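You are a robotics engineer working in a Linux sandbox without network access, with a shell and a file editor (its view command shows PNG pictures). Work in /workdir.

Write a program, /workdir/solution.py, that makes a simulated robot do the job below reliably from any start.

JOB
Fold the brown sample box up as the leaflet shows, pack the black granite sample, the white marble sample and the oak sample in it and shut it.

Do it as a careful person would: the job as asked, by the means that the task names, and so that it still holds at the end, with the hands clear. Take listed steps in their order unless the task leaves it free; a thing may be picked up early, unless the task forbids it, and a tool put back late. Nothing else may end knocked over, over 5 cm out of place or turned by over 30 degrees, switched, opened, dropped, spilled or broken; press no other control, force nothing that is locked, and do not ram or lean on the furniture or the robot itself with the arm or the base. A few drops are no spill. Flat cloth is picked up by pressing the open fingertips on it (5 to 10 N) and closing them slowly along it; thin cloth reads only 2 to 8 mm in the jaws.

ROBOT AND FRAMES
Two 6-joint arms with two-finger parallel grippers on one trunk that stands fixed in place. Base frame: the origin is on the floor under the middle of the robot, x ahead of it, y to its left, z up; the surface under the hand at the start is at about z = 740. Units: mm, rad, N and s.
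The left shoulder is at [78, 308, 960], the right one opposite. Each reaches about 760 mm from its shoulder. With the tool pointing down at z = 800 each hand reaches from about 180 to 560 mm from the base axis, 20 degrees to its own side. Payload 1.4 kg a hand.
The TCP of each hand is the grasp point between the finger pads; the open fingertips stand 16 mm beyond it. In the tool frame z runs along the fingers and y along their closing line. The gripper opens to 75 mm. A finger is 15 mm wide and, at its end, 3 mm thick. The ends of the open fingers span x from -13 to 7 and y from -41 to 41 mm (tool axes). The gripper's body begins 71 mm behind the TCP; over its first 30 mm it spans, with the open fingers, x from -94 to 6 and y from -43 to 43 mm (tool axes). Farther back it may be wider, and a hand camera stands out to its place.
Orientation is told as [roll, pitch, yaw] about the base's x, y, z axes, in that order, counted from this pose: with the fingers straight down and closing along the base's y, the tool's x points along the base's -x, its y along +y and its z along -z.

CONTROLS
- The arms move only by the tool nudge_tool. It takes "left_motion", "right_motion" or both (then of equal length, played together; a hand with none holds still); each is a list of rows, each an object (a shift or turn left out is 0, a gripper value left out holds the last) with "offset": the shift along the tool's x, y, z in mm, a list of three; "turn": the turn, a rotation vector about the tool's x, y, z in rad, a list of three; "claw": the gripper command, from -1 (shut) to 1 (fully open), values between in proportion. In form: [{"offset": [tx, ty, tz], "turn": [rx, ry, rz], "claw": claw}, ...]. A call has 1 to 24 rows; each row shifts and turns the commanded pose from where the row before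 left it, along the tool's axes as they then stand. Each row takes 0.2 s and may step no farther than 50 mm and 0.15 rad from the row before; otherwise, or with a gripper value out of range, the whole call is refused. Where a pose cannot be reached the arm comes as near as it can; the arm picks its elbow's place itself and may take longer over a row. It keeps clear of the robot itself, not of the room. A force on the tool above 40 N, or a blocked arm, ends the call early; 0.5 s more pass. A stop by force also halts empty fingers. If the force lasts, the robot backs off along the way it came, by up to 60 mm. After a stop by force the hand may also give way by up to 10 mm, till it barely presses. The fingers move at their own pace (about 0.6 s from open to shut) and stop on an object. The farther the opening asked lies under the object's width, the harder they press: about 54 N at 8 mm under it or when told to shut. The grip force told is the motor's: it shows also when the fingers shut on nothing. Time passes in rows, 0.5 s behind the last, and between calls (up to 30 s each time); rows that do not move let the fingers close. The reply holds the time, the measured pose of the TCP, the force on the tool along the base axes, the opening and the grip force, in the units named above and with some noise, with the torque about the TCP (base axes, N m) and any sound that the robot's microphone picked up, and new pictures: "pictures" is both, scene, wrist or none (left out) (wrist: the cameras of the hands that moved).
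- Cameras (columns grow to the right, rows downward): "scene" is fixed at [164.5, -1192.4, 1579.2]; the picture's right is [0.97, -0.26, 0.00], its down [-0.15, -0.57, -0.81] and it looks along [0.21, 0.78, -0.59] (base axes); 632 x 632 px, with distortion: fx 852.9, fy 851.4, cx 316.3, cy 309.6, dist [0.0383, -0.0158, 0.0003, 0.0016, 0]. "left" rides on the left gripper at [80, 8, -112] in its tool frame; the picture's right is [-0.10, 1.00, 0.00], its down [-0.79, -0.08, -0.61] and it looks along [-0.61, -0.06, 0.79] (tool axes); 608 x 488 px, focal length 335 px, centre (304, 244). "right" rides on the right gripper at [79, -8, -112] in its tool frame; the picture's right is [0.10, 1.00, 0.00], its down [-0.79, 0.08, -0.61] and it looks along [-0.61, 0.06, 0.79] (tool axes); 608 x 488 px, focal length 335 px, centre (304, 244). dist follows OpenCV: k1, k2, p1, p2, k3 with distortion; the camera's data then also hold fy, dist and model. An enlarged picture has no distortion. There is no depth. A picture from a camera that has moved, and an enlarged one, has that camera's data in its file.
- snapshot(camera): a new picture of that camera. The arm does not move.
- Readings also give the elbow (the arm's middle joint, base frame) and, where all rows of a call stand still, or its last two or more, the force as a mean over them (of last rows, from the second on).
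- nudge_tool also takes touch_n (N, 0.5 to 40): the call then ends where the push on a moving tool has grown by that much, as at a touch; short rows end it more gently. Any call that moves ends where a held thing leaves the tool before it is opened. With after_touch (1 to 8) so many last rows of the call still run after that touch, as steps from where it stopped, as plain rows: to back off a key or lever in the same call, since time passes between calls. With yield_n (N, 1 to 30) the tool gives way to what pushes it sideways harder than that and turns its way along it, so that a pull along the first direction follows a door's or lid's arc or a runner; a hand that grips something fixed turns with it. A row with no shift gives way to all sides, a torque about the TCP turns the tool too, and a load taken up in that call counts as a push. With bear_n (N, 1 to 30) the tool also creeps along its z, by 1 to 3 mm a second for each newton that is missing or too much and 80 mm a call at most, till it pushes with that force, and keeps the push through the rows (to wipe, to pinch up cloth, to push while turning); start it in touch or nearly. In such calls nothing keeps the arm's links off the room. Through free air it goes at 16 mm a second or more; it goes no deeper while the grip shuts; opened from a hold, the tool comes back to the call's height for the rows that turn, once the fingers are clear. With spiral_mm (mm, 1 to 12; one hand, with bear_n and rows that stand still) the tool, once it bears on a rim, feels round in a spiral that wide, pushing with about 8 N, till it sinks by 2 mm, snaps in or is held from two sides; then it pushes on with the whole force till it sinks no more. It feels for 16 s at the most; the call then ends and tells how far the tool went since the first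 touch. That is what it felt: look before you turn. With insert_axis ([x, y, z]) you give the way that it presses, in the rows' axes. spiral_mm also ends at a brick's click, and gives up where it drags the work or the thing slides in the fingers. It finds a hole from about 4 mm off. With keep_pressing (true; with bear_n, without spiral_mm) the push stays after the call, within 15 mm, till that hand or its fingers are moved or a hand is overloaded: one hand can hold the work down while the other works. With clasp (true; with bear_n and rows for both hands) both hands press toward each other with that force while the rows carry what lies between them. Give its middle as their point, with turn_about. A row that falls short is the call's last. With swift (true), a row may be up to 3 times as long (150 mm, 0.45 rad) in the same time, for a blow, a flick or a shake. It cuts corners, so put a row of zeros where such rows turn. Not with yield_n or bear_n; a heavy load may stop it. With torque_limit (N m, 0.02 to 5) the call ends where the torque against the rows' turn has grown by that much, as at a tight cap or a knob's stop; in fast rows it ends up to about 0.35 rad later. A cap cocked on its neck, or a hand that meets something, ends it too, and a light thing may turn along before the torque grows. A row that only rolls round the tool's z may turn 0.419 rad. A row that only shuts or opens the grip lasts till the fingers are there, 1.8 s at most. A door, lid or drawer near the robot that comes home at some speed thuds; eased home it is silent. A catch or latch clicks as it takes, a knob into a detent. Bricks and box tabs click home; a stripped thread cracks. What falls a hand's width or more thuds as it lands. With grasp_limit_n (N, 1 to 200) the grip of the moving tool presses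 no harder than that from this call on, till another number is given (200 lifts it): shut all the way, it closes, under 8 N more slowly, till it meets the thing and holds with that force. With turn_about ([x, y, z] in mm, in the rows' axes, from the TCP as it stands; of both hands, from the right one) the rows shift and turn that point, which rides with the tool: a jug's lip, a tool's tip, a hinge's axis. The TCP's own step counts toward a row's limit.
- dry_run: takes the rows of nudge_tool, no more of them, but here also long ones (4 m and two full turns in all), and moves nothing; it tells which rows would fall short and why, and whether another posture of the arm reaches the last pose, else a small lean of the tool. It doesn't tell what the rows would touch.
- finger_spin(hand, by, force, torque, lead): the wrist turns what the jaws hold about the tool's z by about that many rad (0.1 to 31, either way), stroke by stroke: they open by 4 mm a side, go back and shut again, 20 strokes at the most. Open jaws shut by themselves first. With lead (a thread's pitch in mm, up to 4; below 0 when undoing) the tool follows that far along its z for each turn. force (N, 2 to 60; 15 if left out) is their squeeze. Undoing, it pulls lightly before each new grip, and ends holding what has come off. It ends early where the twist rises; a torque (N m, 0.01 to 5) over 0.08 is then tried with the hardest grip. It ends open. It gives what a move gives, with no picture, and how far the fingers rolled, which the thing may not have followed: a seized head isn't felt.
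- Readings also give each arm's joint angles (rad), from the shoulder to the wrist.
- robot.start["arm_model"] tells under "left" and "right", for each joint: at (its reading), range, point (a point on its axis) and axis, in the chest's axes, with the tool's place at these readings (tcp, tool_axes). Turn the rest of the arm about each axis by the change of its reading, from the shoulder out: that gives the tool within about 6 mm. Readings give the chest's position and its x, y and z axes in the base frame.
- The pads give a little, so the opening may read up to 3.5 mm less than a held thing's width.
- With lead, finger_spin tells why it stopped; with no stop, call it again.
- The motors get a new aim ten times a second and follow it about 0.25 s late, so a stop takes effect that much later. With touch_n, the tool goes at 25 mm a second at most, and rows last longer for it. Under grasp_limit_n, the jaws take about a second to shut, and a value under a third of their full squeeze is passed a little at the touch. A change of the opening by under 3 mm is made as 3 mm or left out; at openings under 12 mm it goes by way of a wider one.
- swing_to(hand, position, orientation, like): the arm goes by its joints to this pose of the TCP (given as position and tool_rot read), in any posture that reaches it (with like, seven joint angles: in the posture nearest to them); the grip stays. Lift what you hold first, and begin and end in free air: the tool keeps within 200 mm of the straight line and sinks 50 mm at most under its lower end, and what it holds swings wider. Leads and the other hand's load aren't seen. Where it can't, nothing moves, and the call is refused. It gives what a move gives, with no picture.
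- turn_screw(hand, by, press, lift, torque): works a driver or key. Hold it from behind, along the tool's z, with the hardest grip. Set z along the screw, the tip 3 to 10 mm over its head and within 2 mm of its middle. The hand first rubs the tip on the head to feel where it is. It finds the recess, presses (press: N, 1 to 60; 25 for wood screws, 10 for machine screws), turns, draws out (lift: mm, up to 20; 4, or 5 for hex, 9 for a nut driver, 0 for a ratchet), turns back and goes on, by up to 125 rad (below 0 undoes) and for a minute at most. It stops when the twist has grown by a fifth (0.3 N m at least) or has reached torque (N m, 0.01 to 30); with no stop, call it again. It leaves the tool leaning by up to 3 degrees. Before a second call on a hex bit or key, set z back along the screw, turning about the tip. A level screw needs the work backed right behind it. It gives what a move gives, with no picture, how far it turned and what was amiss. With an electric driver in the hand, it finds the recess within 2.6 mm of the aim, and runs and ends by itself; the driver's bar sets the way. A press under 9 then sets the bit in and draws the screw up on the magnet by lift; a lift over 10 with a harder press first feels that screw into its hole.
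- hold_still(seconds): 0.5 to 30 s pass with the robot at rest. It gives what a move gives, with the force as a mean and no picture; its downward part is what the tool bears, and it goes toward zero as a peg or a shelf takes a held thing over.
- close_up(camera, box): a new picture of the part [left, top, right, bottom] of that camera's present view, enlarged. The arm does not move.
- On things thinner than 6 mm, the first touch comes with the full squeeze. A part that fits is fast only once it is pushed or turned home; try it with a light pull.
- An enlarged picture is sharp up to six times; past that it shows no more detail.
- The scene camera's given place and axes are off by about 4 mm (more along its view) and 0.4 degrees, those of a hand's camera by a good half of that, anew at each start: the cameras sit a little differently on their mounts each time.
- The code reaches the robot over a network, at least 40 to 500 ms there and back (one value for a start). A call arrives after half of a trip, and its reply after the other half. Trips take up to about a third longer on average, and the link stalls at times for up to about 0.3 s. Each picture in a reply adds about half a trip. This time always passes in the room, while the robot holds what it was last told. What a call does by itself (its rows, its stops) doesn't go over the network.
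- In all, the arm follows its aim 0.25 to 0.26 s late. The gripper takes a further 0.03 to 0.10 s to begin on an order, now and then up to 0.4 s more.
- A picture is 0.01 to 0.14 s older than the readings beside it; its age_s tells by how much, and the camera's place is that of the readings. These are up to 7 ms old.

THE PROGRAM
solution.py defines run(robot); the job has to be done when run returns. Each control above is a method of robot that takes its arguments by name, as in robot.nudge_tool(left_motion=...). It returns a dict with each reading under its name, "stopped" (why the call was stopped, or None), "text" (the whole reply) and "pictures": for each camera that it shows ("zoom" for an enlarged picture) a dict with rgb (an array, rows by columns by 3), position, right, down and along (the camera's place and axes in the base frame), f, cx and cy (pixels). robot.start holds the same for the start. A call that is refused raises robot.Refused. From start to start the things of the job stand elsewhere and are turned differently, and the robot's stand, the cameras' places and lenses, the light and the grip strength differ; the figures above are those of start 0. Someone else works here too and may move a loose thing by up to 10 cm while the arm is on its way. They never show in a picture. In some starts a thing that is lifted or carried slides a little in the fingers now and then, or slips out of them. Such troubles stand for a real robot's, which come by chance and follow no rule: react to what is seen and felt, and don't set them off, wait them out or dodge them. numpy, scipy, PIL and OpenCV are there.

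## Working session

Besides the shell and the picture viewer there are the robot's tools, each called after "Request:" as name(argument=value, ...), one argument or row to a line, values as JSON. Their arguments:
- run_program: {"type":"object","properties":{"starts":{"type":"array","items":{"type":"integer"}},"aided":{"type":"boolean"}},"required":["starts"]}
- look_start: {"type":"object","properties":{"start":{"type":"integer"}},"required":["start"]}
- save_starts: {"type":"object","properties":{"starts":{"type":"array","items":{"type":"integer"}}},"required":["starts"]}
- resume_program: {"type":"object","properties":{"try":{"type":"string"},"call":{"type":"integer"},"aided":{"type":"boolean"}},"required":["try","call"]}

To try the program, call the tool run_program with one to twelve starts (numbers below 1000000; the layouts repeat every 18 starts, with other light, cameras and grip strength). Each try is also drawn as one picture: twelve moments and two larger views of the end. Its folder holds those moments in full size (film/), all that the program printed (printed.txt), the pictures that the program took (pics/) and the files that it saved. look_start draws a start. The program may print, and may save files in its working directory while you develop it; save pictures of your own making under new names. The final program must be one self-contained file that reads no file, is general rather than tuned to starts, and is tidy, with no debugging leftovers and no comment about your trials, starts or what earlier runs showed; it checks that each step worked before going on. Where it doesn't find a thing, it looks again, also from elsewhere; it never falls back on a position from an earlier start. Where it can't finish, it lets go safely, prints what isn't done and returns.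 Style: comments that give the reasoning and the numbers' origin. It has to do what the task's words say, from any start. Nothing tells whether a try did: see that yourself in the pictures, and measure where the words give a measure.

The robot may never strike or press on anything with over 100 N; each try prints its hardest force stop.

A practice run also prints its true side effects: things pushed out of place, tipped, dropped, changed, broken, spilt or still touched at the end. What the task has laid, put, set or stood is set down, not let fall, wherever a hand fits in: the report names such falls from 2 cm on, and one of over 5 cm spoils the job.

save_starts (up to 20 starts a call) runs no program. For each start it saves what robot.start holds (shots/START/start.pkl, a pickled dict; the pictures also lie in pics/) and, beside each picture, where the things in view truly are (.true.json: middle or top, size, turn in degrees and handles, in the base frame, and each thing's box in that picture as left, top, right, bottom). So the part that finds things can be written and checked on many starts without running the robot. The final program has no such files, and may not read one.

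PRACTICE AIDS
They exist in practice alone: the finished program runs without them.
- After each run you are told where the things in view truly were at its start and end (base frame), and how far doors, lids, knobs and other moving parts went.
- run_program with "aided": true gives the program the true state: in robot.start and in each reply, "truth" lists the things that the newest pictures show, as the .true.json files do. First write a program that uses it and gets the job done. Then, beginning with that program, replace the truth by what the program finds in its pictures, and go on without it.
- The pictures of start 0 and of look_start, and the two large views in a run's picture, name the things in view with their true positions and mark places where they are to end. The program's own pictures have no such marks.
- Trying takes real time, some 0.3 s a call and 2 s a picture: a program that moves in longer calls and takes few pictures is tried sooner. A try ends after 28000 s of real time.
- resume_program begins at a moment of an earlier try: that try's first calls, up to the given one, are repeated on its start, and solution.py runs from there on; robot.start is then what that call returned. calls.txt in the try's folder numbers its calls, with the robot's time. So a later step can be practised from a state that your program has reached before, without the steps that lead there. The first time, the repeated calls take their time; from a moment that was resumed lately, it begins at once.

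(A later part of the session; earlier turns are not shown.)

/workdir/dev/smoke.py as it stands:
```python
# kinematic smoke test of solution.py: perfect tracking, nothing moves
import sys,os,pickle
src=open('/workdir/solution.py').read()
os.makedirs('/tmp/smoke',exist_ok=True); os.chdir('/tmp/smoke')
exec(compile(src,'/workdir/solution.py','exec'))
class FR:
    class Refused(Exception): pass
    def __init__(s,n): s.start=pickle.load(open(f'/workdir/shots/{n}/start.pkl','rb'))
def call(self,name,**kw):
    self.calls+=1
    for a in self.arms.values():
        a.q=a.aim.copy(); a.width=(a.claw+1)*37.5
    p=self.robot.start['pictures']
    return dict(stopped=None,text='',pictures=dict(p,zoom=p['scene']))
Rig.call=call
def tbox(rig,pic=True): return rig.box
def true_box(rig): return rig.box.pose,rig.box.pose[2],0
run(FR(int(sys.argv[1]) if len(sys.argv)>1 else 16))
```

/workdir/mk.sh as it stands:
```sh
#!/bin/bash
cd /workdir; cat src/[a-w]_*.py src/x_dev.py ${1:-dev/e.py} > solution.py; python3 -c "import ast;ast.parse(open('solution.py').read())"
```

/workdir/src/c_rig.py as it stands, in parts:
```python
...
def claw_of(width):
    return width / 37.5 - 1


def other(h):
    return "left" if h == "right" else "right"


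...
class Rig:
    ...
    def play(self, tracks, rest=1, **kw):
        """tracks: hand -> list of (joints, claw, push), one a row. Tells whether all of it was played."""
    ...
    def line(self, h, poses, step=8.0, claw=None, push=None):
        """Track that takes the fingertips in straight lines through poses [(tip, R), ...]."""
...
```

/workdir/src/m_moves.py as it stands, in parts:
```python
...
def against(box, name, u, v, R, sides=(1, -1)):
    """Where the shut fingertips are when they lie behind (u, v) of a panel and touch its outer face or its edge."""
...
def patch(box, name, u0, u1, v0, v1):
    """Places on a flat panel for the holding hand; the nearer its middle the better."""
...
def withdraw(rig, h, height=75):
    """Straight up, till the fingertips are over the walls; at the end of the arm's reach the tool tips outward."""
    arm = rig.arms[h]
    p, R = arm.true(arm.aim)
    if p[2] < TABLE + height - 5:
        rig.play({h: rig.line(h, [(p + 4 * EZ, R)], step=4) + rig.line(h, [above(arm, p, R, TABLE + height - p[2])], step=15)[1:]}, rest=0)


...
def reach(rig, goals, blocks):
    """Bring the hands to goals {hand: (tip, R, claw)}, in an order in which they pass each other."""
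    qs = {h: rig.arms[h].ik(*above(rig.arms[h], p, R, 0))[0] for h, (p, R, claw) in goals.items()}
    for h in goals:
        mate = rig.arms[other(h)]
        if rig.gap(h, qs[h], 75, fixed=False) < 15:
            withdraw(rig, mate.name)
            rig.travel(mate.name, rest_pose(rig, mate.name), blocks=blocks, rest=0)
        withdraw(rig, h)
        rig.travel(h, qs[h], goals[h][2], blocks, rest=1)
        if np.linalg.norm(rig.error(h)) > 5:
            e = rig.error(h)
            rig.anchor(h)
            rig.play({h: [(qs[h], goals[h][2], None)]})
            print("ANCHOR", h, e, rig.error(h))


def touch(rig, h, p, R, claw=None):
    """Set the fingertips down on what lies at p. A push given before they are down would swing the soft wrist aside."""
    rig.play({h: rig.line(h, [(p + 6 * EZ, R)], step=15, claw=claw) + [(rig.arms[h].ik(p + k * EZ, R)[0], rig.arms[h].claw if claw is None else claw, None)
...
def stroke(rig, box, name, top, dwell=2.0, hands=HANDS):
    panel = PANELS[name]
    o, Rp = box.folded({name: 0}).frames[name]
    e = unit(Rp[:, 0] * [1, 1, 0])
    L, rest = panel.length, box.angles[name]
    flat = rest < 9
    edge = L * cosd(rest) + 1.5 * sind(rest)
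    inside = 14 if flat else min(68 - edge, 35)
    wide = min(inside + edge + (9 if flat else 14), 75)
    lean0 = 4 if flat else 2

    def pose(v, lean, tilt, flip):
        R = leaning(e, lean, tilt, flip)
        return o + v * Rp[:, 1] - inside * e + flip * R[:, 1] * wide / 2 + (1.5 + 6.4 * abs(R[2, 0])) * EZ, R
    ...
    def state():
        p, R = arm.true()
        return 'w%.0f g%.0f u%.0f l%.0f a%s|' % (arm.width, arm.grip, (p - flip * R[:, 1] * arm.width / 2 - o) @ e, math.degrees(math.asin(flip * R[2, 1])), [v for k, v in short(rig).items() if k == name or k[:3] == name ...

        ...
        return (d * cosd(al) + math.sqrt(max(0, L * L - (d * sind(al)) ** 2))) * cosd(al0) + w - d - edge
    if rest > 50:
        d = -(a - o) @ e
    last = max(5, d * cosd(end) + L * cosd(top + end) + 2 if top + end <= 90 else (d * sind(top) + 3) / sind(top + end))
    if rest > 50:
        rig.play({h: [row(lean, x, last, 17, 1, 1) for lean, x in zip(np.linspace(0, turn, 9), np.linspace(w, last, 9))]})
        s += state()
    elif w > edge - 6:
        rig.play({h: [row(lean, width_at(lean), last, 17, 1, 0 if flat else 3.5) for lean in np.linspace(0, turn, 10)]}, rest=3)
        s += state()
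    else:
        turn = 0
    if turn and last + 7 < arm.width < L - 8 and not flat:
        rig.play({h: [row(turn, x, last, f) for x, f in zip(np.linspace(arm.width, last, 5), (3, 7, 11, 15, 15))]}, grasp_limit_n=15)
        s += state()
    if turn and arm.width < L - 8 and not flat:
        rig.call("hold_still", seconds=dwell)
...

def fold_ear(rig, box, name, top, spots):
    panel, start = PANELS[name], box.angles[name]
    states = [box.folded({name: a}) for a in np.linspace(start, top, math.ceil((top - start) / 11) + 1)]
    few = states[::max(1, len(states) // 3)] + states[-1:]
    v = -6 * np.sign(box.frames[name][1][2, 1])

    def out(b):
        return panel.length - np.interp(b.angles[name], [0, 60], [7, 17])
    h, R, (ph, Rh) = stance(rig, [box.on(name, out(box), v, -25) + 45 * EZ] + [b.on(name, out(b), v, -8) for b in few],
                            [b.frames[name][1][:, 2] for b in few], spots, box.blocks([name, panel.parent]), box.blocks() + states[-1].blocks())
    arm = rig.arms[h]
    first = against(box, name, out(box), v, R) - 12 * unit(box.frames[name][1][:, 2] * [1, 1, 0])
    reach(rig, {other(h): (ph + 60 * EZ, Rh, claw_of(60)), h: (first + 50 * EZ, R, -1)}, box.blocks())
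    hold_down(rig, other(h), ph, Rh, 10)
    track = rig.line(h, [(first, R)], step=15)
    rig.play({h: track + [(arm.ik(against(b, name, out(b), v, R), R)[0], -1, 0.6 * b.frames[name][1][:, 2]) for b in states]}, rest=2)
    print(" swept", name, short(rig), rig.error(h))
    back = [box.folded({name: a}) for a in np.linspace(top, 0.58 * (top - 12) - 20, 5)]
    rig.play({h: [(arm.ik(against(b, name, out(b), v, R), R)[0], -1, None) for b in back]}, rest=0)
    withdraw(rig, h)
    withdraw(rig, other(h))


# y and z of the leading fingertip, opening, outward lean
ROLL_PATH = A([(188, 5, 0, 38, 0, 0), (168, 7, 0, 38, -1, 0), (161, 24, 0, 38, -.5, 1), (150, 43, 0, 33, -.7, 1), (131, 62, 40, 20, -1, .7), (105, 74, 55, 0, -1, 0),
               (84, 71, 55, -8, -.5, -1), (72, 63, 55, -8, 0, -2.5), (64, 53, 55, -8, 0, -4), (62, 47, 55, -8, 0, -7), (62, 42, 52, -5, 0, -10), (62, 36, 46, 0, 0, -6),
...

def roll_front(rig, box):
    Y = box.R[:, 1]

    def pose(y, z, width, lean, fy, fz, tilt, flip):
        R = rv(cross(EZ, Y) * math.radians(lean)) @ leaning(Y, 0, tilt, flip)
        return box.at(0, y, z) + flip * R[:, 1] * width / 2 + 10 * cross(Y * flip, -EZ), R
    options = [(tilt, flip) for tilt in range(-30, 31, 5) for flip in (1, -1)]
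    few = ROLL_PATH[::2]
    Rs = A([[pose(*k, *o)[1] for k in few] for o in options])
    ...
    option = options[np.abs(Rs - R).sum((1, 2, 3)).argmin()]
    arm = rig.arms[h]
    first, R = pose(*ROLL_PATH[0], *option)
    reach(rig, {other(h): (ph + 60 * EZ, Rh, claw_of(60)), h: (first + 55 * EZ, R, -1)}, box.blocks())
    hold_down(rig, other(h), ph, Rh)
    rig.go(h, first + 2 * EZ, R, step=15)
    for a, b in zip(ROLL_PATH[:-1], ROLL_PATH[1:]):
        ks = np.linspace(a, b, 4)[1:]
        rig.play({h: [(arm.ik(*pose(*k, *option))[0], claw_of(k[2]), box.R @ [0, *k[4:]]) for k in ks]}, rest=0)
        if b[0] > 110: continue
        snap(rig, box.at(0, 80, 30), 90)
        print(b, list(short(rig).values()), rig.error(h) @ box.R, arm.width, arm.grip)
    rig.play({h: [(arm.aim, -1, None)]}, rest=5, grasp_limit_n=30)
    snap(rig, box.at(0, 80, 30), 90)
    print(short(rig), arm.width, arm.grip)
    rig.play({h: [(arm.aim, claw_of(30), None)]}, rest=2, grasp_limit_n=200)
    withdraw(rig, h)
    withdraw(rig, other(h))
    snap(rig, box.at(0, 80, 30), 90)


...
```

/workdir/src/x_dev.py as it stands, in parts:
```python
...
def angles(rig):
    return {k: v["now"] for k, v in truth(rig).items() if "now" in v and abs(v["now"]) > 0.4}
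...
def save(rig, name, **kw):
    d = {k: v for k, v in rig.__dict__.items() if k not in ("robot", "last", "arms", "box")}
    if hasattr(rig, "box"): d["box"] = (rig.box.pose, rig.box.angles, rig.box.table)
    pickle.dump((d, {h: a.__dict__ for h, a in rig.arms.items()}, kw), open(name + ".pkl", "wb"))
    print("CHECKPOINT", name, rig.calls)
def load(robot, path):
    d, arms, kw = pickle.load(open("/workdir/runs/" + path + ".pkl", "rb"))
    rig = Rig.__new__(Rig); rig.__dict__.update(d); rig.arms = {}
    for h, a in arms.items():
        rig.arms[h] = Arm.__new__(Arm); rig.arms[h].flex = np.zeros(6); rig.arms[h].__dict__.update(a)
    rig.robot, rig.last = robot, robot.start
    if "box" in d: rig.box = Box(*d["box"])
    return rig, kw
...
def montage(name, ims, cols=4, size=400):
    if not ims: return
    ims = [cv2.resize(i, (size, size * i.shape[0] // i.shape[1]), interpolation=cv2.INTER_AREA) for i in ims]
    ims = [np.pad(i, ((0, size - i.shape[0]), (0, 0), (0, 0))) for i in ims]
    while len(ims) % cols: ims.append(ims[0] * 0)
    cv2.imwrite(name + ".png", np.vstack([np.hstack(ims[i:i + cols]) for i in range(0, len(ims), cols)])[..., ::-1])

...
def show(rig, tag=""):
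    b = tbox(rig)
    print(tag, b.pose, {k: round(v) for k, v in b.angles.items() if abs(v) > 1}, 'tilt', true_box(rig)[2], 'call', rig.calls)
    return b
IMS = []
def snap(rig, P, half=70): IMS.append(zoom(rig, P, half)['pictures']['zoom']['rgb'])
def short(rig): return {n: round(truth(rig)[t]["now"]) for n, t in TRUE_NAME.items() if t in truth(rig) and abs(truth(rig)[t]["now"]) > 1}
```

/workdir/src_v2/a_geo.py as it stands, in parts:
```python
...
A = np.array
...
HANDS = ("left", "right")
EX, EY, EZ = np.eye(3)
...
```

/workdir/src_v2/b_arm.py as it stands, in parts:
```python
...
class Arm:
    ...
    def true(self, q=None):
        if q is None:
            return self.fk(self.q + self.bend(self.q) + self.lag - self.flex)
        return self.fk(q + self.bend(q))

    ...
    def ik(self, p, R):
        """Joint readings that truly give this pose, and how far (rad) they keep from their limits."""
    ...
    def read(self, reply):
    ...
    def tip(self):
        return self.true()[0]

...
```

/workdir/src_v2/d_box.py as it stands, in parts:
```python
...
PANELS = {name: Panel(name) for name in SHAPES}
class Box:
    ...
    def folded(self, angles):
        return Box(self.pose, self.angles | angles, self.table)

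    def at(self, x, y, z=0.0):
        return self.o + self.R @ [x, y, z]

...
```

```bash
cd /workdir
python3 - <<'E'
s=open('src/m_moves.py').read()
s=s.replace('''def fold_ear(rig, box, name, top, spots):''','''def fold_ear(rig, box, name, top, spots, restore=False):''')
s=s.replace('''0.6 * b.frames[name][1][:, 2]) for b in states]}, rest=2)''','''0.6 * b.frames[name][1][:, 2]) for b in states]}, rest=12)''')
s=s.replace('''    withdraw(rig, h)
    withdraw(rig, other(h))


# y and z''','''    withdraw(rig, h)
    if restore:
        side = panel.parent
        v = 0.7 * (box.frames[name][0] - box.frames[side][0]) @ box.frames[side][1][:, 1]
        out, home = (against(box.folded({side: a}), side, 36, v, R) for a in (50, 96))
        rig.play({h: rig.line(h, [(out + 45 * EZ, R), (out, R)], step=20) + [(arm.ik(out + t * (home - out), R)[0], -1, None) for t in (.3, .6, .8, 1, 1, 1, .7, .4)]}, rest=0)
        withdraw(rig, h)
    withdraw(rig, other(h))


# y and z''')
open('src/m_moves.py','w').write(s)
E
cat > dev/e.py <<'E'
import time
def run(robot):
    rig,kw=load(robot,'045_start16/b')
    t=time.time()
    for k in range(2):
        stroke(rig,rig.box,'inner',80)
    show(rig)
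    for name in ('far back ear','near back ear','far front ear','near front ear'):
        box=rig.box
        fold_ear(rig,box,name,140,patch(box,'front',-60,30,-50,50) if 'back' in name else patch(box,'lid',0,100,-60,60),'front' in name)
        show(rig)
    save(rig,'c')
    try: roll_front(rig,rig.box)
    finally: montage('m',IMS,5,320)
    show(rig)
    save(rig,'e')
    print(time.time()-t,time.process_time())
E
./mk.sh && python3 dev/smoke.py | grep stance
```

```text
stance right 3 [ 0.8  1.8 32.4]
stance right 3 [ 0.3  2.4 42.4]
stance left 0 [ 0.   0.2 59.9]
stance left 40 [39.1  0.6 80.7]
stance left 4 [ 0.   3.7 30.9]
```

Request:
resume_program(
  try="045_start16",
  call=152,
  aided=true,
)

```text
start 16: the program ran to its end; ended at 529 s after 103 calls; force stops 0; side effects: none; picture: runs/046_start16/film.png
truly, at the start (base frame, mm): brown sample box middle [401.0, -45.0, 741.0], turned -164.0 degrees; black granite sample middle [381.0, 309.0, 762.0], turned -100.0 degrees; brown sample box inside top [402.0, -46.0, 743.0], turned -164.0 degrees; white marble sample middle [464.0, 290.0, 762.0], turned -107.0 degrees; oak sample middle [547.0, 270.0, 762.0], turned -101.0 degrees; sample board middle [464.0, 290.0, 746.0], turned -103.0 degrees; brown sample box right front ear middle [261.0, 27.0, 741.0], turned to -0.0 degrees (shut 90.0, open 0.0); brown sample box right side middle [291.0, -76.0, 741.0], turned to 0.0 degrees (shut 90.0, open 0.0); brown sample box inner wall middle [358.0, 108.0, 741.0], turned to 0.0 degrees (shut 90.0, open 0.0); brown sample box front wall middle [373.0, 57.0, 741.0], turned to -0.0 degrees (shut 90.0, open 0.0); brown sample box wall top middle [365.0, 82.0, 741.0], turned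 to -0.0 degrees (shut 90.0, open 0.0); brown sample box left front ear middle [483.0, 90.0, 741.0], turned to -0.0 degrees (shut 90.0, open 0.0); brown sample box right back ear middle [319.0, -177.0, 741.0], turned to 0.0 degrees (shut 90.0, open 0.0); brown sample box back wall middle [430.0, -146.0, 741.0], turned to -0.0 degrees (shut 90.0, open 0.0); brown sample box left side middle [512.0, -13.0, 741.0], turned to 0.0 degrees (shut 90.0, open 0.0); brown sample box right lid wing middle [357.0, -274.0, 741.0], turned to 0.0 degrees (shut 90.0, open 0.0)
truly, at the end (base frame, mm): brown sample box middle [392.0, -19.0, 742.0], turned -167.0 degrees; black granite sample middle [381.0, 309.0, 762.0], turned -100.0 degrees; brown sample box inside top [392.0, -20.0, 743.0], turned -167.0 degrees; white marble sample middle [464.0, 290.0, 762.0], turned -107.0 degrees; oak sample middle [547.0, 270.0, 762.0], turned -101.0 degrees; brown sample box inner wall middle [370.0, 77.0, 800.0], turned to 71.8 degrees (shut 90.0, open 0.0); brown sample box wall top middle [367.0, 92.0, 781.0], turned to 12.2 degrees (shut 90.0, open 0.0); brown sample box front wall middle [371.0, 75.0, 760.0], turned to 50.6 degrees (shut 90.0, open 0.0); brown sample box right front ear middle [309.0, 47.0, 769.0], turned to 81.2 degrees (shut 90.0, open 0.0); brown sample box left front ear middle [438.0, 77.0, 769.0], turned to 80.4 degrees (shut 90.0, open 0.0); brown sample box left back ear middle [479.0, -87.0, 768.0], turned to 73.2 degrees (shut 90.0, open 0.0); brown sample box right back ear middle [343.0, -117.0, 768.0], turned to 74.4 degrees (shut 90.0, open 0.0); brown sample box back wall middle [415.0, -121.0, 742.0], turned to 0.0 degrees (shut 90.0, open 0.0); brown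 sample box left side middle [484.0, 2.0, 765.0], turned to 81.5 degrees (shut 90.0, open 0.0); brown sample box right side middle [300.0, -40.0, 765.0], turned to 82.5 degrees (shut 90.0, open 0.0); brown sample box lid middle [437.0, -219.0, 742.0], turned to -0.0 degrees (shut 90.0, open 0.0)
truly, parts that move: brown sample box right front ear turns from 90 (shut) to 0 (open) degrees: -0 at the start, -0 to 133.3 on the way, 81.2 at the end; brown sample box right side turns from 90 (shut) to 0 (open) degrees: 0 at the start, 0 to 139.3 on the way, 82.5 at the end; brown sample box inner wall turns from 90 (shut) to 0 (open) degrees: 0 at the start, 0 to 125.9 on the way, 71.8 at the end; brown sample box front wall turns from 90 (shut) to 0 (open) degrees: -0 at the start, -0.1 to 91.8 on the way, 50.6 at the end; brown sample box wall top turns from 90 (shut) to 0 (open) degrees: -0 at the start, -0 to 30.1 on the way, 12.2 at the end; brown sample box left front ear turns from 90 (shut) to 0 (open) degrees: -0 at the start, -4 to 143.8 on the way, 80.4 at the end; brown sample box right back ear turns from 90 (shut) to 0 (open) degrees: 0 at the start, -10 to 134.3 on the way, 74.4 at the end; brown sample box back wall turns from 90 (shut) to 0 (open) degrees: -0 at the start, -0.6 to 1.1 on the way, 0 at the end
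: 132, 'near side': 82} [ 2.6 -3.6  1.6]
 [393.4 -15.7  13.9] {'inner': 26, 'flap': 31, 'far side': 78, 'far back ear': 73, 'near side': 82} tilt 0 call 181
stance right 3 [ 0.5  2.3 30.6]
 swept near back ear {'inner': 26, 'far side': 78, 'far back ear': 73, 'near side': 82, 'near back ear': 134} [-0.  -2.4  0. ]
 [393.4 -15.7  13.7] {'inner': 26, 'flap': 31, 'far side': 78, 'far back ear': 73, 'near side': 80, 'near back ear': 74} tilt 0 call 193
stance left 0 [ 0.   0.2 59.3]
 swept far front ear {'flap': 31, 'far side': 76, 'far front ear': 144, 'far back ear': 73, 'near back ear': 74} [2.8 1.9 0.2]
 [393.4 -15.7  13.7] {'inner': 26, 'flap': 31, 'far side': 82, 'far front ear': 80, 'far back ear': 73, 'near side': 80, 'near back ear': 74} tilt 0 call 206
stance left 35 [34.9  0.6 80.6]
 swept near front ear {'inner': 26, 'far back ear': 73, 'near side': 78, 'near front ear': 133, 'near back ear': 74} [ 0.4  2.7 -0.4]
 [394.4 -15.7  13.5] {'inner': 26, 'flap': 31, 'far side': 82, 'far front ear': 80, 'far back ear': 73, 'near side': 83, 'near front ear': 74, 'near back ear': 74} tilt 0 call 219
CHECKPOINT c 219
stance left 5 [ 0.   4.5 33.6]
[105.  74.  55.   0.  -1.   0.] [53, 9, 46, 80, 80, 73, 77, 78, 74] [1.6 2.1 1.2] 54.8 0.1
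[84.  71.  55.  -8.  -0.5 -1. ] [61, 12, 55, 79, 82, 73, 76, 80, 74] [1.8 6.9 3.8] 54.8 0.1
[72.  63.  55.  -8.   0.  -2.5] [60, 13, 75, 79, 82, 73, 76, 80, 74] [ 0.9 11.2  4.2] 54.8 0.1
[64. 53. 55. -8.  0. -4.] [68, 13, 88, 79, 84, 73, 76, 91, 74] [1.4 8.4 6.3] 54.8 0.0
[62. 47. 55. -8.  0. -7.] [86, 12, 88, 81, 105, 73, 82, 115, 74] [ 1.8 -4.5  4.5] 55.0 0.1
[ 62.  42.  52.  -5.   0. -10.] [92, 12, 88, 84, 113, 73, 86, 124, 74] [  2.3 -10.4   5.7] 52.0 0.1
[62. 36. 46.  0.  0. -6.] [90, 12, 111, 83, 90, 73, 85, 90, 74] [ 1.9 -6.1  2.4] 46.0 0.5
[63. 31. 36.  0.  0. -3.] [90, 11, 113, 83, 90, 73, 84, 90, 74] [  2.4 -10.2   3.8] 36.0 0.3
[65. 27. 24.  0.  0. -3.] [90, 13, 119, 84, 90, 73, 84, 90, 74] [ 2.2 -6.2  7.2] 25.5 8.6
[70. 24. 14.  0.  0. -2.] [90, 23, 121, 85, 90, 73, 86, 90, 74] [ 1.5 -3.8  9.8] 18.5 28.3
{'front': 90, 'top': 30, 'inner': 126, 'far side': 87, 'far front ear': 90, 'far back ear': 73, 'near side': 87, 'near front ear': 90, 'near back ear': 74} 14.0 27.7
 [394.4 -15.7  13.5] {'front': 51, 'top': 12, 'inner': 72, 'flap': 31, 'far side': 82, 'far front ear': 80, 'far back ear': 73, 'near side': 82, 'near front ear': 81, 'near back ear': 74} tilt 0 call 255
CHECKPOINT e 255
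424.52212953567505 3.712248294
```

```bash
cd /workdir
python3 - <<'E'
s=open('src/m_moves.py').read()
i=s.index('ROLL_PATH = '); j=s.index('def roll_front')
s=s[:i]+'''ROLL_PATH = A([(188, 5, 0, 38, 0, 0), (168, 7, 0, 38, -1, 0), (162, 25, 0, 38, -.5, 1), (152, 44, 0, 38, -.7, 1), (133, 63, 40, 30, -1, .7), (109, 76, 60, 20, -1, 0),
               (84, 79, 60, 10, -1, 0), (64, 75, 60, 0, -1, -.5), (54, 63, 55, 0, 0, -2.5), (52, 49, 48, 0, 0, -4), (53, 36, 38, 0, 0, -5),
               (58, 23, 27, 0, 0, -6), (64, 14, 19, 0, 0, -7), (70, 9, 13, 0, 0, -8)], float)


'''+s[j:]
s=s.replace("box.R @ [0, *k[4:]]) for k in ks]}, rest=0)","box.R @ [0, *k[4:]]) for k in ks]}, rest=0, **({'grasp_limit_n': 8} if b[1] < 30 and b[0] < 80 else {}))")
s=s.replace('''    rig.play({h: [(arm.aim, -1, None)]}, rest=5, grasp_limit_n=30)
    snap(rig, box.at(0, 80, 30), 90)
    print(short(rig), arm.width, arm.grip)
''','''    for g, f in ((15, 10), (200, 5), (8, 14), (200, 5)):
        rig.play({h: [(arm.ik(*arm.true())[0], -1, -f * EZ)]}, rest=5, grasp_limit_n=g)
        snap(rig, box.at(0, 80, 30), 90)
        print(list(short(rig).values()), arm.width, arm.grip, (arm.tip() - box.o) @ box.R)
''')
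open('src/m_moves.py','w').write(s)
E
cat > dev/e.py <<'E'
import time
def run(robot):
    rig,kw=load(robot,'046_start16/c')
    t=time.time()
    try: roll_front(rig,rig.box)
    finally: montage('m',IMS,5,320)
    show(rig)
    save(rig,'e')
    print(time.time()-t,time.process_time())
E
./mk.sh && python3 dev/smoke.py | grep stance
```

```text
stance left 5 [ 0.   4.5 31.5]
```

Request:
resume_program(
  try="046_start16",
  call=219,
  aided=true,
)

```text
start 16: the program ran to its end; ended at 532 s after 40 calls; force stops 0; side effects: ws box inner is still touched; picture: runs/047_start16/film.png
truly, at the start (base frame, mm): brown sample box middle [401.0, -45.0, 741.0], turned -164.0 degrees; black granite sample middle [381.0, 309.0, 762.0], turned -100.0 degrees; brown sample box inside top [402.0, -46.0, 743.0], turned -164.0 degrees; white marble sample middle [464.0, 290.0, 762.0], turned -107.0 degrees; oak sample middle [547.0, 270.0, 762.0], turned -101.0 degrees; sample board middle [464.0, 290.0, 746.0], turned -103.0 degrees; brown sample box right front ear middle [261.0, 27.0, 741.0], turned to -0.0 degrees (shut 90.0, open 0.0); brown sample box right side middle [291.0, -76.0, 741.0], turned to 0.0 degrees (shut 90.0, open 0.0); brown sample box inner wall middle [358.0, 108.0, 741.0], turned to 0.0 degrees (shut 90.0, open 0.0); brown sample box front wall middle [373.0, 57.0, 741.0], turned to -0.0 degrees (shut 90.0, open 0.0); brown sample box wall top middle [365.0, 82.0, 741.0], turned to -0.0 degrees (shut 90.0, open 0.0); brown sample box left front ear middle [483.0, 90.0, 741.0], turned to -0.0 degrees (shut 90.0, open 0.0); brown sample box right back ear middle [319.0, -177.0, 741.0], turned to 0.0 degrees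 (shut 90.0, open 0.0); brown sample box back wall middle [430.0, -146.0, 741.0], turned to -0.0 degrees (shut 90.0, open 0.0); brown sample box left side middle [512.0, -13.0, 741.0], turned to 0.0 degrees (shut 90.0, open 0.0); brown sample box right lid wing middle [357.0, -274.0, 741.0], turned to 0.0 degrees (shut 90.0, open 0.0)
truly, at the end (base frame, mm): brown sample box middle [393.0, -21.0, 741.0], turned -167.0 degrees; black granite sample middle [381.0, 309.0, 762.0], turned -100.0 degrees; brown sample box inside top [393.0, -23.0, 743.0], turned -167.0 degrees; oak sample middle [547.0, 270.0, 762.0], turned -101.0 degrees; brown sample box inner wall middle [375.0, 55.0, 806.0], turned to 68.4 degrees (shut 90.0, open 0.0); brown sample box wall top middle [371.0, 73.0, 790.0], turned to 3.3 degrees (shut 90.0, open 0.0); brown sample box front wall middle [373.0, 65.0, 764.0], turned to 72.5 degrees (shut 90.0, open 0.0); brown sample box right front ear middle [310.0, 42.0, 769.0], turned to 85.9 degrees (shut 90.0, open 0.0); brown sample box left front ear middle [440.0, 72.0, 769.0], turned to 85.8 degrees (shut 90.0, open 0.0); brown sample box left back ear middle [480.0, -90.0, 769.0], turned to 73.2 degrees (shut 90.0, open 0.0); brown sample box right back ear middle [343.0, -120.0, 769.0], turned to 74.4 degrees (shut 90.0, open 0.0); brown sample box back wall middle [416.0, -124.0, 742.0], turned to -0.0 degrees (shut 90.0, open 0.0); brown sample box left side middle [485.0, -1.0, 765.0], turned to 81.1 degrees (shut 90.0, open 0.0); brown sample box right side middle [300.0, -42.0, 765.0], turned to 81.2 degrees (shut 90.0, open 0.0); brown sample box lid middle [438.0, -222.0, 741.0], turned to 0.0 degrees (shut 90.0, open 0.0); brown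 sample box left lid wing middle [541.0, -202.0, 742.0], turned to 0.1 degrees (shut 90.0, open 0.0)
truly, parts that move: brown sample box right front ear turns from 90 (shut) to 0 (open) degrees: -0 at the start, -0 to 133.3 on the way, 85.9 at the end; brown sample box right side turns from 90 (shut) to 0 (open) degrees: 0 at the start, 0 to 85.8 on the way, 81.2 at the end; brown sample box inner wall turns from 90 (shut) to 0 (open) degrees: 0 at the start, 0 to 101.4 on the way, 68.4 at the end; brown sample box front wall turns from 90 (shut) to 0 (open) degrees: -0 at the start, -0.1 to 90.8 on the way, 72.5 at the end; brown sample box wall top turns from 90 (shut) to 0 (open) degrees: -0 at the start, -0 to 13 on the way, 3.3 at the end; brown sample box left front ear turns from 90 (shut) to 0 (open) degrees: -0 at the start, -0.9 to 143.8 on the way, 85.8 at the end; brown sample box right back ear turns from 90 (shut) to 0 (open) degrees: 0 at the start, 0 to 134.3 on the way, 74.4 at the end; brown sample box back wall turns from 90 (shut) to 0 (open) degrees: -0 at the start, -0.6 to 1.1 on the way, -0 at the end
stance left 5 [ 0.   4.5 31.5]
[109.  76.  60.  20.  -1.   0.] [52, 9, 44, 81, 80, 73, 78, 78, 74] [ 1.1  1.2 -0.7] 60.0 0.0
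[84. 79. 60. 10. -1.  0.] [72, 8, 44, 79, 85, 73, 76, 84, 74] [ 1.1 -1.   0.6] 60.2 0.1
[64.  75.  60.   0.  -1.  -0.5] [89, 8, 43, 79, 89, 73, 76, 89, 74] [ 1.2 -3.5  0.7] 60.2 0.1
[54.  63.  55.   0.   0.  -2.5] [91, 11, 56, 79, 92, 73, 77, 92, 74] [ 1.1 -0.3  4.4] 54.0 0.0
[52. 49. 48.  0.  0. -4.] [91, 10, 77, 79, 92, 73, 78, 92, 74] [1.  0.5 7.2] 47.5 0.1
[53. 36. 38.  0.  0. -5.] [91, 11, 88, 79, 92, 73, 79, 92, 74] [ 1.2 -0.6 13.2] 37.5 0.1
[58. 23. 27.  0.  0. -6.] [91, 10, 94, 80, 91, 73, 80, 91, 74] [ 1.3 -3.2 23.3] 30.0 8.4
[64. 14. 19.  0.  0. -7.] [91, 10, 95, 80, 91, 73, 80, 91, 74] [ 1.2 -4.8 31.4] 29.2 5.9
[70.  9. 13.  0.  0. -8.] [91, 9, 97, 80, 91, 73, 80, 91, 74] [-0.  -4.9 34.9] 26.5 7.3
[91, 9, 101, 81, 91, 73, 81, 91, 74] 21.5 9.6 [-8.9 71.8 47.6]
[82, 5, 87, 81, 88, 73, 81, 88, 74] 0.0 35.4 [-9.4 78.1 56.5]
[81, 6, 87, 81, 88, 73, 81, 88, 74] 0.0 35.1 [-7.2 79.6 57.3]
[78, 6, 87, 81, 87, 73, 81, 87, 74] 0.0 35.0 [-7.3 83.1 57.1]
 [395.4 -17.7  13.4] {'front': 72, 'top': 3, 'inner': 68, 'flap': 31, 'far side': 81, 'far front ear': 86, 'far back ear': 73, 'near side': 81, 'near front ear': 86, 'near back ear': 74} tilt 0 call 259
CHECKPOINT e 259
109.36104655265808 1.445109125
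```

```bash
cd /workdir
python3 - <<'E'
s=open('src/m_moves.py').read()
i=s.index('ROLL_PATH = '); j=s.index('def roll_front')
s=s[:i]+'''ROLL_PATH = A([(188, 5, 0, 38, 0, 0), (170, 7, 0, 38, -1, 0), (164, 25, 0, 38, -.5, 1), (154, 45, 0, 38, -.7, 1), (136, 65, 40, 30, -1, .7), (111, 79, 60, 20, -1, 0),
               (84, 83, 60, 10, -1, 0), (60, 79, 60, 0, -1, -.5), (47, 66, 55, 0, 0, -2.5), (43, 50, 50, 0, 0, -4)], float)


'''+s[j:]
i=s.index('    for g, f in ((15, 10)'); j=s.index('    rig.play({h: [(arm.aim, claw_of(30), None)]}')
s=s[:i]+'''    def lead():
        p, R = arm.true()
        return (p - option[1] * R[:, 1] * arm.width / 2 - box.o) @ box.R

    def tell(tag):
        snap(rig, box.at(0, 80, 30), 90)
        print(tag, list(short(rig).values()), arm.width, arm.grip, lead(), arm.force)
    for f in (7, 10, 13, 16, 18, 18, 18):
        z = lead()[2] - 6
        if z < 26:
            break
        y = 78 - math.sqrt(38 ** 2 - (57 - z) ** 2)
        rig.play({h: [(arm.ik(*pose(y, z, 50, 0, 0, 0, *option))[0], claw_of(50), f * (-EZ + (57 - z) / 60 * Y))]}, rest=4)
        tell(f)
    for g, f in ((12, 8), (25, 10), (200, 5), (8, 14), (200, 5)):
        z = max(8, lead()[2] - 8)
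        rig.play({h: [(arm.ik(*pose(72, z, 11, 0, 0, 0, *option))[0], -1, -f * EZ)]}, rest=6, grasp_limit_n=g)
        tell((g, f))
'''+s[j:]
s=s.replace("if b[0] > 110: continue","if b[0] > 70: continue")
open('src/m_moves.py','w').write(s)
E
./mk.sh && python3 dev/smoke.py | tail -1
```

```text
0.45572638511657715 1.074091708
```

Request:
resume_program(
  try="046_start16",
  call=219,
  aided=true,
)

```text
start 16: the program ran to its end; ended at 543 s after 45 calls; force stops 0; side effects: none; picture: runs/048_start16/film.png
truly, at the start (base frame, mm): brown sample box middle [401.0, -45.0, 741.0], turned -164.0 degrees; black granite sample middle [381.0, 309.0, 762.0], turned -100.0 degrees; brown sample box inside top [402.0, -46.0, 743.0], turned -164.0 degrees; white marble sample middle [464.0, 290.0, 762.0], turned -107.0 degrees; oak sample middle [547.0, 270.0, 762.0], turned -101.0 degrees; sample board middle [464.0, 290.0, 746.0], turned -103.0 degrees; brown sample box right front ear middle [261.0, 27.0, 741.0], turned to -0.0 degrees (shut 90.0, open 0.0); brown sample box right side middle [291.0, -76.0, 741.0], turned to 0.0 degrees (shut 90.0, open 0.0); brown sample box inner wall middle [358.0, 108.0, 741.0], turned to 0.0 degrees (shut 90.0, open 0.0); brown sample box front wall middle [373.0, 57.0, 741.0], turned to -0.0 degrees (shut 90.0, open 0.0); brown sample box wall top middle [365.0, 82.0, 741.0], turned to -0.0 degrees (shut 90.0, open 0.0); brown sample box left front ear middle [483.0, 90.0, 741.0], turned to -0.0 degrees (shut 90.0, open 0.0); brown sample box right back ear middle [319.0, -177.0, 741.0], turned to 0.0 degrees (shut 90.0, open 0.0); brown sample box back wall middle [430.0, -146.0, 741.0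], turned to -0.0 degrees (shut 90.0, open 0.0); brown sample box left side middle [512.0, -13.0, 741.0], turned to 0.0 degrees (shut 90.0, open 0.0); brown sample box right lid wing middle [357.0, -274.0, 741.0], turned to 0.0 degrees (shut 90.0, open 0.0)
truly, at the end (base frame, mm): brown sample box middle [392.0, -16.0, 742.0], turned -167.0 degrees; black granite sample middle [381.0, 309.0, 762.0], turned -100.0 degrees; brown sample box inside top [392.0, -17.0, 743.0], turned -167.0 degrees; brown sample box inner wall middle [370.0, 77.0, 799.0], turned to 74.0 degrees (shut 90.0, open 0.0); brown sample box wall top middle [366.0, 93.0, 782.0], turned to 16.0 degrees (shut 90.0, open 0.0); brown sample box front wall middle [370.0, 78.0, 760.0], turned to 51.6 degrees (shut 90.0, open 0.0); brown sample box right front ear middle [309.0, 50.0, 769.0], turned to 81.5 degrees (shut 90.0, open 0.0); brown sample box right back ear middle [343.0, -115.0, 768.0], turned to 74.4 degrees (shut 90.0, open 0.0); brown sample box left front ear middle [438.0, 80.0, 769.0], turned to 80.7 degrees (shut 90.0, open 0.0); brown sample box back wall middle [415.0, -118.0, 742.0], turned to 0.0 degrees (shut 90.0, open 0.0); brown sample box left back ear middle [479.0, -84.0, 768.0], turned to 73.2 degrees (shut 90.0, open 0.0); brown sample box right side middle [299.0, -37.0, 765.0], turned to 82.5 degrees (shut 90.0, open 0.0); brown sample box left side middle [484.0, 6.0, 765.0], turned to 81.5 degrees (shut 90.0, open 0.0); brown sample box lid middle [438.0, -216.0, 742.0], turned to -0.0 degrees (shut 90.0, open 0.0); brown sample box right lid wing middle [336.0, -242.0, 742.0], turned to 0.1 degrees (shut 90.0, open 0.0); brown sample box left lid wing middle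 [541.0, -195.0, 742.0], turned to 0.1 degrees (shut 90.0, open 0.0)
truly, parts that move: brown sample box right front ear turns from 90 (shut) to 0 (open) degrees: -0 at the start, -0 to 92.1 on the way, 81.5 at the end; brown sample box right side turns from 90 (shut) to 0 (open) degrees: 0 at the start, 0 to 87 on the way, 82.5 at the end; brown sample box inner wall turns from 90 (shut) to 0 (open) degrees: 0 at the start, 0 to 125.5 on the way, 74 at the end; brown sample box front wall turns from 90 (shut) to 0 (open) degrees: -0 at the start, -0 to 90.8 on the way, 51.6 at the end; brown sample box wall top turns from 90 (shut) to 0 (open) degrees: -0 at the start, -0 to 34.2 on the way, 16 at the end; brown sample box left front ear turns from 90 (shut) to 0 (open) degrees: -0 at the start, -0 to 91.8 on the way, 80.7 at the end; brown sample box right back ear turns from 90 (shut) to 0 (open) degrees: 0 at the start, 0 to 74.5 on the way, 74.4 at the end; brown sample box back wall turns from 90 (shut) to 0 (open) degrees: -0 at the start, -0 to 0.1 on the way, 0 at the end
stance left 4 [ 0.   3.7 29.7]
ANCHOR left [-1.8  3.6 -4.4] [0.4 1.5 1.3]
[60.  79.  60.   0.  -1.  -0.5] [89, 8, 42, 79, 89, 73, 76, 89, 74] [ 0.1 -3.   0.6] 60.2 0.0
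[47.  66.  55.   0.   0.  -2.5] [91, 10, 56, 79, 92, 73, 77, 92, 74] [0.2 2.  3.3] 54.0 0.0
[43. 50. 50.  0.  0. -4.] [91, 9, 78, 79, 92, 73, 78, 92, 74] [-0.2  4.3  6.5] 49.5 0.0
7 [91, 10, 86, 79, 92, 73, 79, 92, 74] 49.5 0.0 [-10.3  47.2  51.6] [-3.8  4.7  7. ]
10 [91, 10, 95, 80, 91, 73, 80, 91, 74] 49.5 0.1 [-10.3  48.1  45.8] [ 1.1 -1.3 13.1]
13 [91, 12, 103, 81, 91, 73, 81, 91, 74] 49.8 0.9 [-10.8  50.6  40.3] [ 1.  -1.5 16.8]
16 [90, 18, 108, 83, 90, 73, 83, 90, 74] 50.0 2.0 [-12.6  56.   33.3] [ 1.7 -4.3 18.8]
18 [89, 26, 112, 84, 89, 73, 84, 89, 74] 50.5 3.8 [-12.4  60.3  28.5] [ 2.1 -8.3 14.2]
(12, 8) [90, 21, 119, 85, 90, 73, 85, 90, 74] 34.0 7.9 [-9.1 52.5  6.9] [-3.2  0.5  2.2]
(25, 10) [90, 26, 123, 86, 90, 73, 86, 90, 74] 28.5 21.1 [-9.1 56.3  2.3] [ 2.3 -1.1 12. ]
(200, 5) [90, 30, 126, 87, 90, 73, 87, 90, 74] 24.2 42.8 [-10.1  59.3   2.3] [ 2.6 -2.4  3.3]
(8, 14) [90, 31, 125, 87, 90, 73, 87, 90, 74] 24.2 10.6 [-10.2  59.2   2.2] [ 2.9 -2.3 15.1]
(200, 5) [90, 34, 125, 87, 90, 73, 87, 90, 74] 22.0 46.9 [-10.8  60.7   2.8] [ 1.9 -1.  -2.1]
 [394.4 -12.7  13.7] {'front': 52, 'top': 16, 'inner': 74, 'flap': 31, 'far side': 82, 'far front ear': 81, 'far back ear': 73, 'near side': 82, 'near front ear': 82, 'near back ear': 74} tilt 0 call 264
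CHECKPOINT e 264
143.02942848205566 1.258524668
```

```bash
cd /workdir
python3 - <<'E'
s=open('src/m_moves.py').read()
i=s.index('ROLL_PATH = '); j=s.index('def roll_front')
s=s[:i]+'''ROLL_PATH = A([(188, 5, 0, 38, 0, 0), (168, 7, 0, 38, -1, 0), (160, 24, 0, 38, -.5, 1), (146, 41, 0, 38, -.7, 1), (126, 53, 30, 38, -1, .7), (104, 60, 50, 30, -1.5, 0),
               (82, 63, 60, 20, -2, 0), (70, 63, 60, 10, -3.5, -1), (65, 58, 55, 0, -2, -4), (63, 50, 50, 0, -1, -6)], float)


'''+s[j:]
s=s.replace("y = 78 - math.sqrt(38 ** 2 - (57 - z) ** 2)","y = np.interp(z, [25, 45], [56, 63])").replace("f * (-EZ + (57 - z) / 60 * Y)","f * (-EZ + max(0, 45 - z) / 60 * Y)")
s=s.replace("if b[0] > 70: continue","if b[0] > 90: continue").replace("max(8, lead()[2] - 8)","max(14, lead()[2] - 4)").replace("((12, 8), (25, 10), (200, 5), (8, 14), (200, 5))","((6, 3), (15, 8), (200, 5))")
open('src/m_moves.py','w').write(s)
E
./mk.sh && python3 dev/smoke.py | tail -1
```

```text
0.4259481430053711 1.048447166
```

Request:
resume_program(
  try="046_start16",
  call=219,
  aided=true,
)

```text
start 16: the program ran to its end; ended at 536 s after 41 calls; force stops 0; side effects: ws box is still touched; ws box front is still touched; ws box roll is still touched; ws box inner is still touched; picture: runs/049_start16/film.png
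truly, at the start (base frame, mm): brown sample box middle [401.0, -45.0, 741.0], turned -164.0 degrees; black granite sample middle [381.0, 309.0, 762.0], turned -100.0 degrees; brown sample box inside top [402.0, -46.0, 743.0], turned -164.0 degrees; white marble sample middle [464.0, 290.0, 762.0], turned -107.0 degrees; oak sample middle [547.0, 270.0, 762.0], turned -101.0 degrees; sample board middle [464.0, 290.0, 746.0], turned -103.0 degrees; brown sample box right front ear middle [261.0, 27.0, 741.0], turned to -0.0 degrees (shut 90.0, open 0.0); brown sample box right side middle [291.0, -76.0, 741.0], turned to 0.0 degrees (shut 90.0, open 0.0); brown sample box inner wall middle [358.0, 108.0, 741.0], turned to 0.0 degrees (shut 90.0, open 0.0); brown sample box front wall middle [373.0, 57.0, 741.0], turned to -0.0 degrees (shut 90.0, open 0.0); brown sample box wall top middle [365.0, 82.0, 741.0], turned to -0.0 degrees (shut 90.0, open 0.0); brown sample box left front ear middle [483.0, 90.0, 741.0], turned to -0.0 degrees (shut 90.0, open 0.0); brown sample box right back ear middle [319.0, -177.0, 741.0], turned to 0.0 degrees (shut 90.0, open 0.0); brown sample box back wall middle [430.0, -146.0, 741.0], turned to -0.0 degrees (shut 90.0, open 0.0); brown sample box left side middle [512.0, -13.0, 741.0], turned to 0.0 degrees (shut 90.0, open 0.0); brown sample box right lid wing middle [357.0, -274.0, 741.0], turned to 0.0 degrees (shut 90.0, open 0.0)
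truly, at the end (base frame, mm): brown sample box middle [384.0, -9.0, 810.0], turned -166.0 degrees; black granite sample middle [381.0, 309.0, 762.0], turned -100.0 degrees; brown sample box inside top [385.0, -11.0, 811.0], turned -166.0 degrees; brown sample box front wall middle [365.0, 71.0, 835.0], turned to 87.0 degrees (shut 90.0, open 0.0); brown sample box inner wall middle [369.0, 53.0, 851.0], turned to 123.9 degrees (shut 90.0, open 0.0); brown sample box wall top middle [365.0, 71.0, 862.0], turned to 5.0 degrees (shut 90.0, open 0.0); brown sample box right front ear middle [304.0, 51.0, 837.0], turned to 89.2 degrees (shut 90.0, open 0.0); brown sample box back wall middle [409.0, -112.0, 807.0], turned to -1.6 degrees (shut 90.0, open 0.0); brown sample box left front ear middle [428.0, 82.0, 835.0], turned to 89.2 degrees (shut 90.0, open 0.0); brown sample box right back ear middle [339.0, -109.0, 834.0], turned to 74.4 degrees (shut 90.0, open 0.0); brown sample box left back ear middle [471.0, -77.0, 832.0], turned to 73.2 degrees (shut 90.0, open 0.0); brown sample box right side middle [294.0, -32.0, 834.0], turned to 86.7 degrees (shut 90.0, open 0.0); brown sample box left side middle [475.0, 12.0, 832.0], turned to 86.7 degrees (shut 90.0, open 0.0); brown sample box lid middle [433.0, -209.0, 802.0], turned to -0.6 degrees (shut 90.0, open 0.0); brown sample box right lid wing middle [332.0, -237.0, 803.0], turned to 0.1 degrees (shut 90.0, open 0.0); brown sample box left lid wing middle [536.0, -187.0, 801.0], turned to 0.2 degrees (shut 90.0, open 0.0)
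truly, parts that move: brown sample box right front ear turns from 90 (shut) to 0 (open) degrees: -0 at the start, -0 to 93.6 on the way, 89.2 at the end; brown sample box right side turns from 90 (shut) to 0 (open) degrees: 0 at the start, 0 to 86.7 on the way, 86.7 at the end; brown sample box inner wall turns from 90 (shut) to 0 (open) degrees: 0 at the start, 0 to 123.9 on the way, 123.9 at the end; brown sample box front wall turns from 90 (shut) to 0 (open) degrees: -0 at the start, -0 to 91.3 on the way, 87 at the end; brown sample box wall top turns from 90 (shut) to 0 (open) degrees: -0 at the start, -0 to 20.2 on the way, 5 at the end; brown sample box left front ear turns from 90 (shut) to 0 (open) degrees: -0 at the start, -0 to 94.3 on the way, 89.2 at the end; brown sample box right back ear turns from 90 (shut) to 0 (open) degrees: 0 at the start, 0 to 74.5 on the way, 74.4 at the end; brown sample box back wall turns from 90 (shut) to 0 (open) degrees: -0 at the start, -1.6 to 6.5 on the way, -1.6 at the end
stance left 1 [ 0.   1.  35.7]
[82. 63. 60. 20. -2.  0.] [80, 9, 52, 79, 87, 73, 77, 87, 74] [  2.4 -11.9   7.4] 59.8 0.1
[70.  63.  60.  10.  -3.5 -1. ] [91, 9, 50, 79, 94, 73, 77, 94, 74] [  2.  -13.1   4.9] 59.5 0.1
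[65. 58. 55.  0. -2. -4.] [91, 10, 61, 79, 94, 73, 77, 93, 74] [ 2.2 -9.4  4.5] 56.5 0.0
[63. 50. 50.  0. -1. -6.] [91, 11, 78, 79, 92, 73, 78, 92, 74] [ 1.9 -8.9  3.8] 50.5 0.0
7 [91, 11, 83, 79, 92, 73, 79, 92, 74] 50.5 0.4 [-8.  53.7 52.6] [ 0.7 -0.2 10.5]
10 [91, 11, 90, 80, 92, 73, 80, 92, 74] 50.5 0.4 [-8.2 54.1 49.2] [ 0.5  0.5 12. ]
13 [91, 12, 98, 81, 91, 73, 81, 91, 74] 50.5 0.1 [-8.1 54.9 45.3] [ 0.7  0.1 15.1]
16 [91, 15, 104, 82, 91, 73, 82, 91, 74] 50.5 0.2 [-8.1 55.9 40.8] [-2.6  2.3 19.1]
18 [91, 20, 109, 83, 91, 73, 83, 91, 74] 50.8 1.7 [-7.5 54.8 33. ] [-1.5  0.5 17.6]
18 [89, 19, 115, 84, 90, 73, 84, 90, 74] 51.2 3.7 [-8.2 50.4  3.5] [ 2.9 -5.3  7.5]
(6, 3) [88, 14, 111, 84, 89, 73, 84, 89, 74] 39.5 5.6 [-8.7 48.6  3.6] [-5.4  2.5 -0.5]
(15, 8) [87, 14, 112, 85, 89, 73, 85, 89, 74] 39.0 12.2 [-7.8 47.8  4.1] [-0.6 -1.7  3.1]
(200, 5) [87, 9, 118, 85, 89, 73, 85, 89, 74] 37.5 41.7 [-8.1 49.7  3.3] [-1.9 -1.1  0.7]
 [386.4  -5.7  14.6] {'front': 87, 'top': 5, 'inner': 124, 'back': -2, 'flap': 31, 'far side': 87, 'far front ear': 89, 'far back ear': 73, 'near side': 87, 'near front ear': 89, 'near back ear': 74} tilt 1 call 260
CHECKPOINT e 260
134.2209165096283 1.229511198
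```

```bash
cd /workdir
python3 - <<'E'
s=open('src/m_moves.py').read()
s=s.replace("    L, rest = panel.length, box.angles[name]\n","    L, rest = panel.length + (name == 'top') * PANELS['inner'].length, box.angles[name]\n")
s=s.replace("for lean in np.linspace(0, turn, 10)]}, rest=3)","for lean in np.linspace(0, turn, 10)]}, rest=3, **({'grasp_limit_n': 4} if name == 'top' else {}))")
s=s.replace("if k == name or k[:3]","if k == name or k == 'inner' or k[:3]")
open('src/m_moves.py','w').write(s)
E
cat > dev/e.py <<'E'
import time
def run(robot):
    rig,kw=load(robot,'045_start16/b')
    t=time.time()
    for name in ('far back ear','near back ear','far front ear','near front ear'):
        box=rig.box
        fold_ear(rig,box,name,158,patch(box,'front',-60,30,-50,50) if 'back' in name else patch(box,'lid',0,100,-60,60),'front' in name)
        tbox(rig)
    show(rig)
    save(rig,'c')
    stroke(rig,rig.box,'top',90)
    for h in HANDS: withdraw(rig,h)
    show(rig)
    save(rig,'d')
    print(time.time()-t,time.process_time())
E
./mk.sh && python3 dev/smoke.py | tail -4
```

```text
top r 9 (0, -10, 1, -44) w75 g0 u-13 l-4 a[]|w0 g0 u22 l-4 a[]| -0.0 [0. 0. 0.]
 [390.4 -28.7  14.6] {'flap': 31, 'far side': 81, 'near side': 82} tilt 0 call 201
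CHECKPOINT d 201
1.5286545753479004 2.107262997
```

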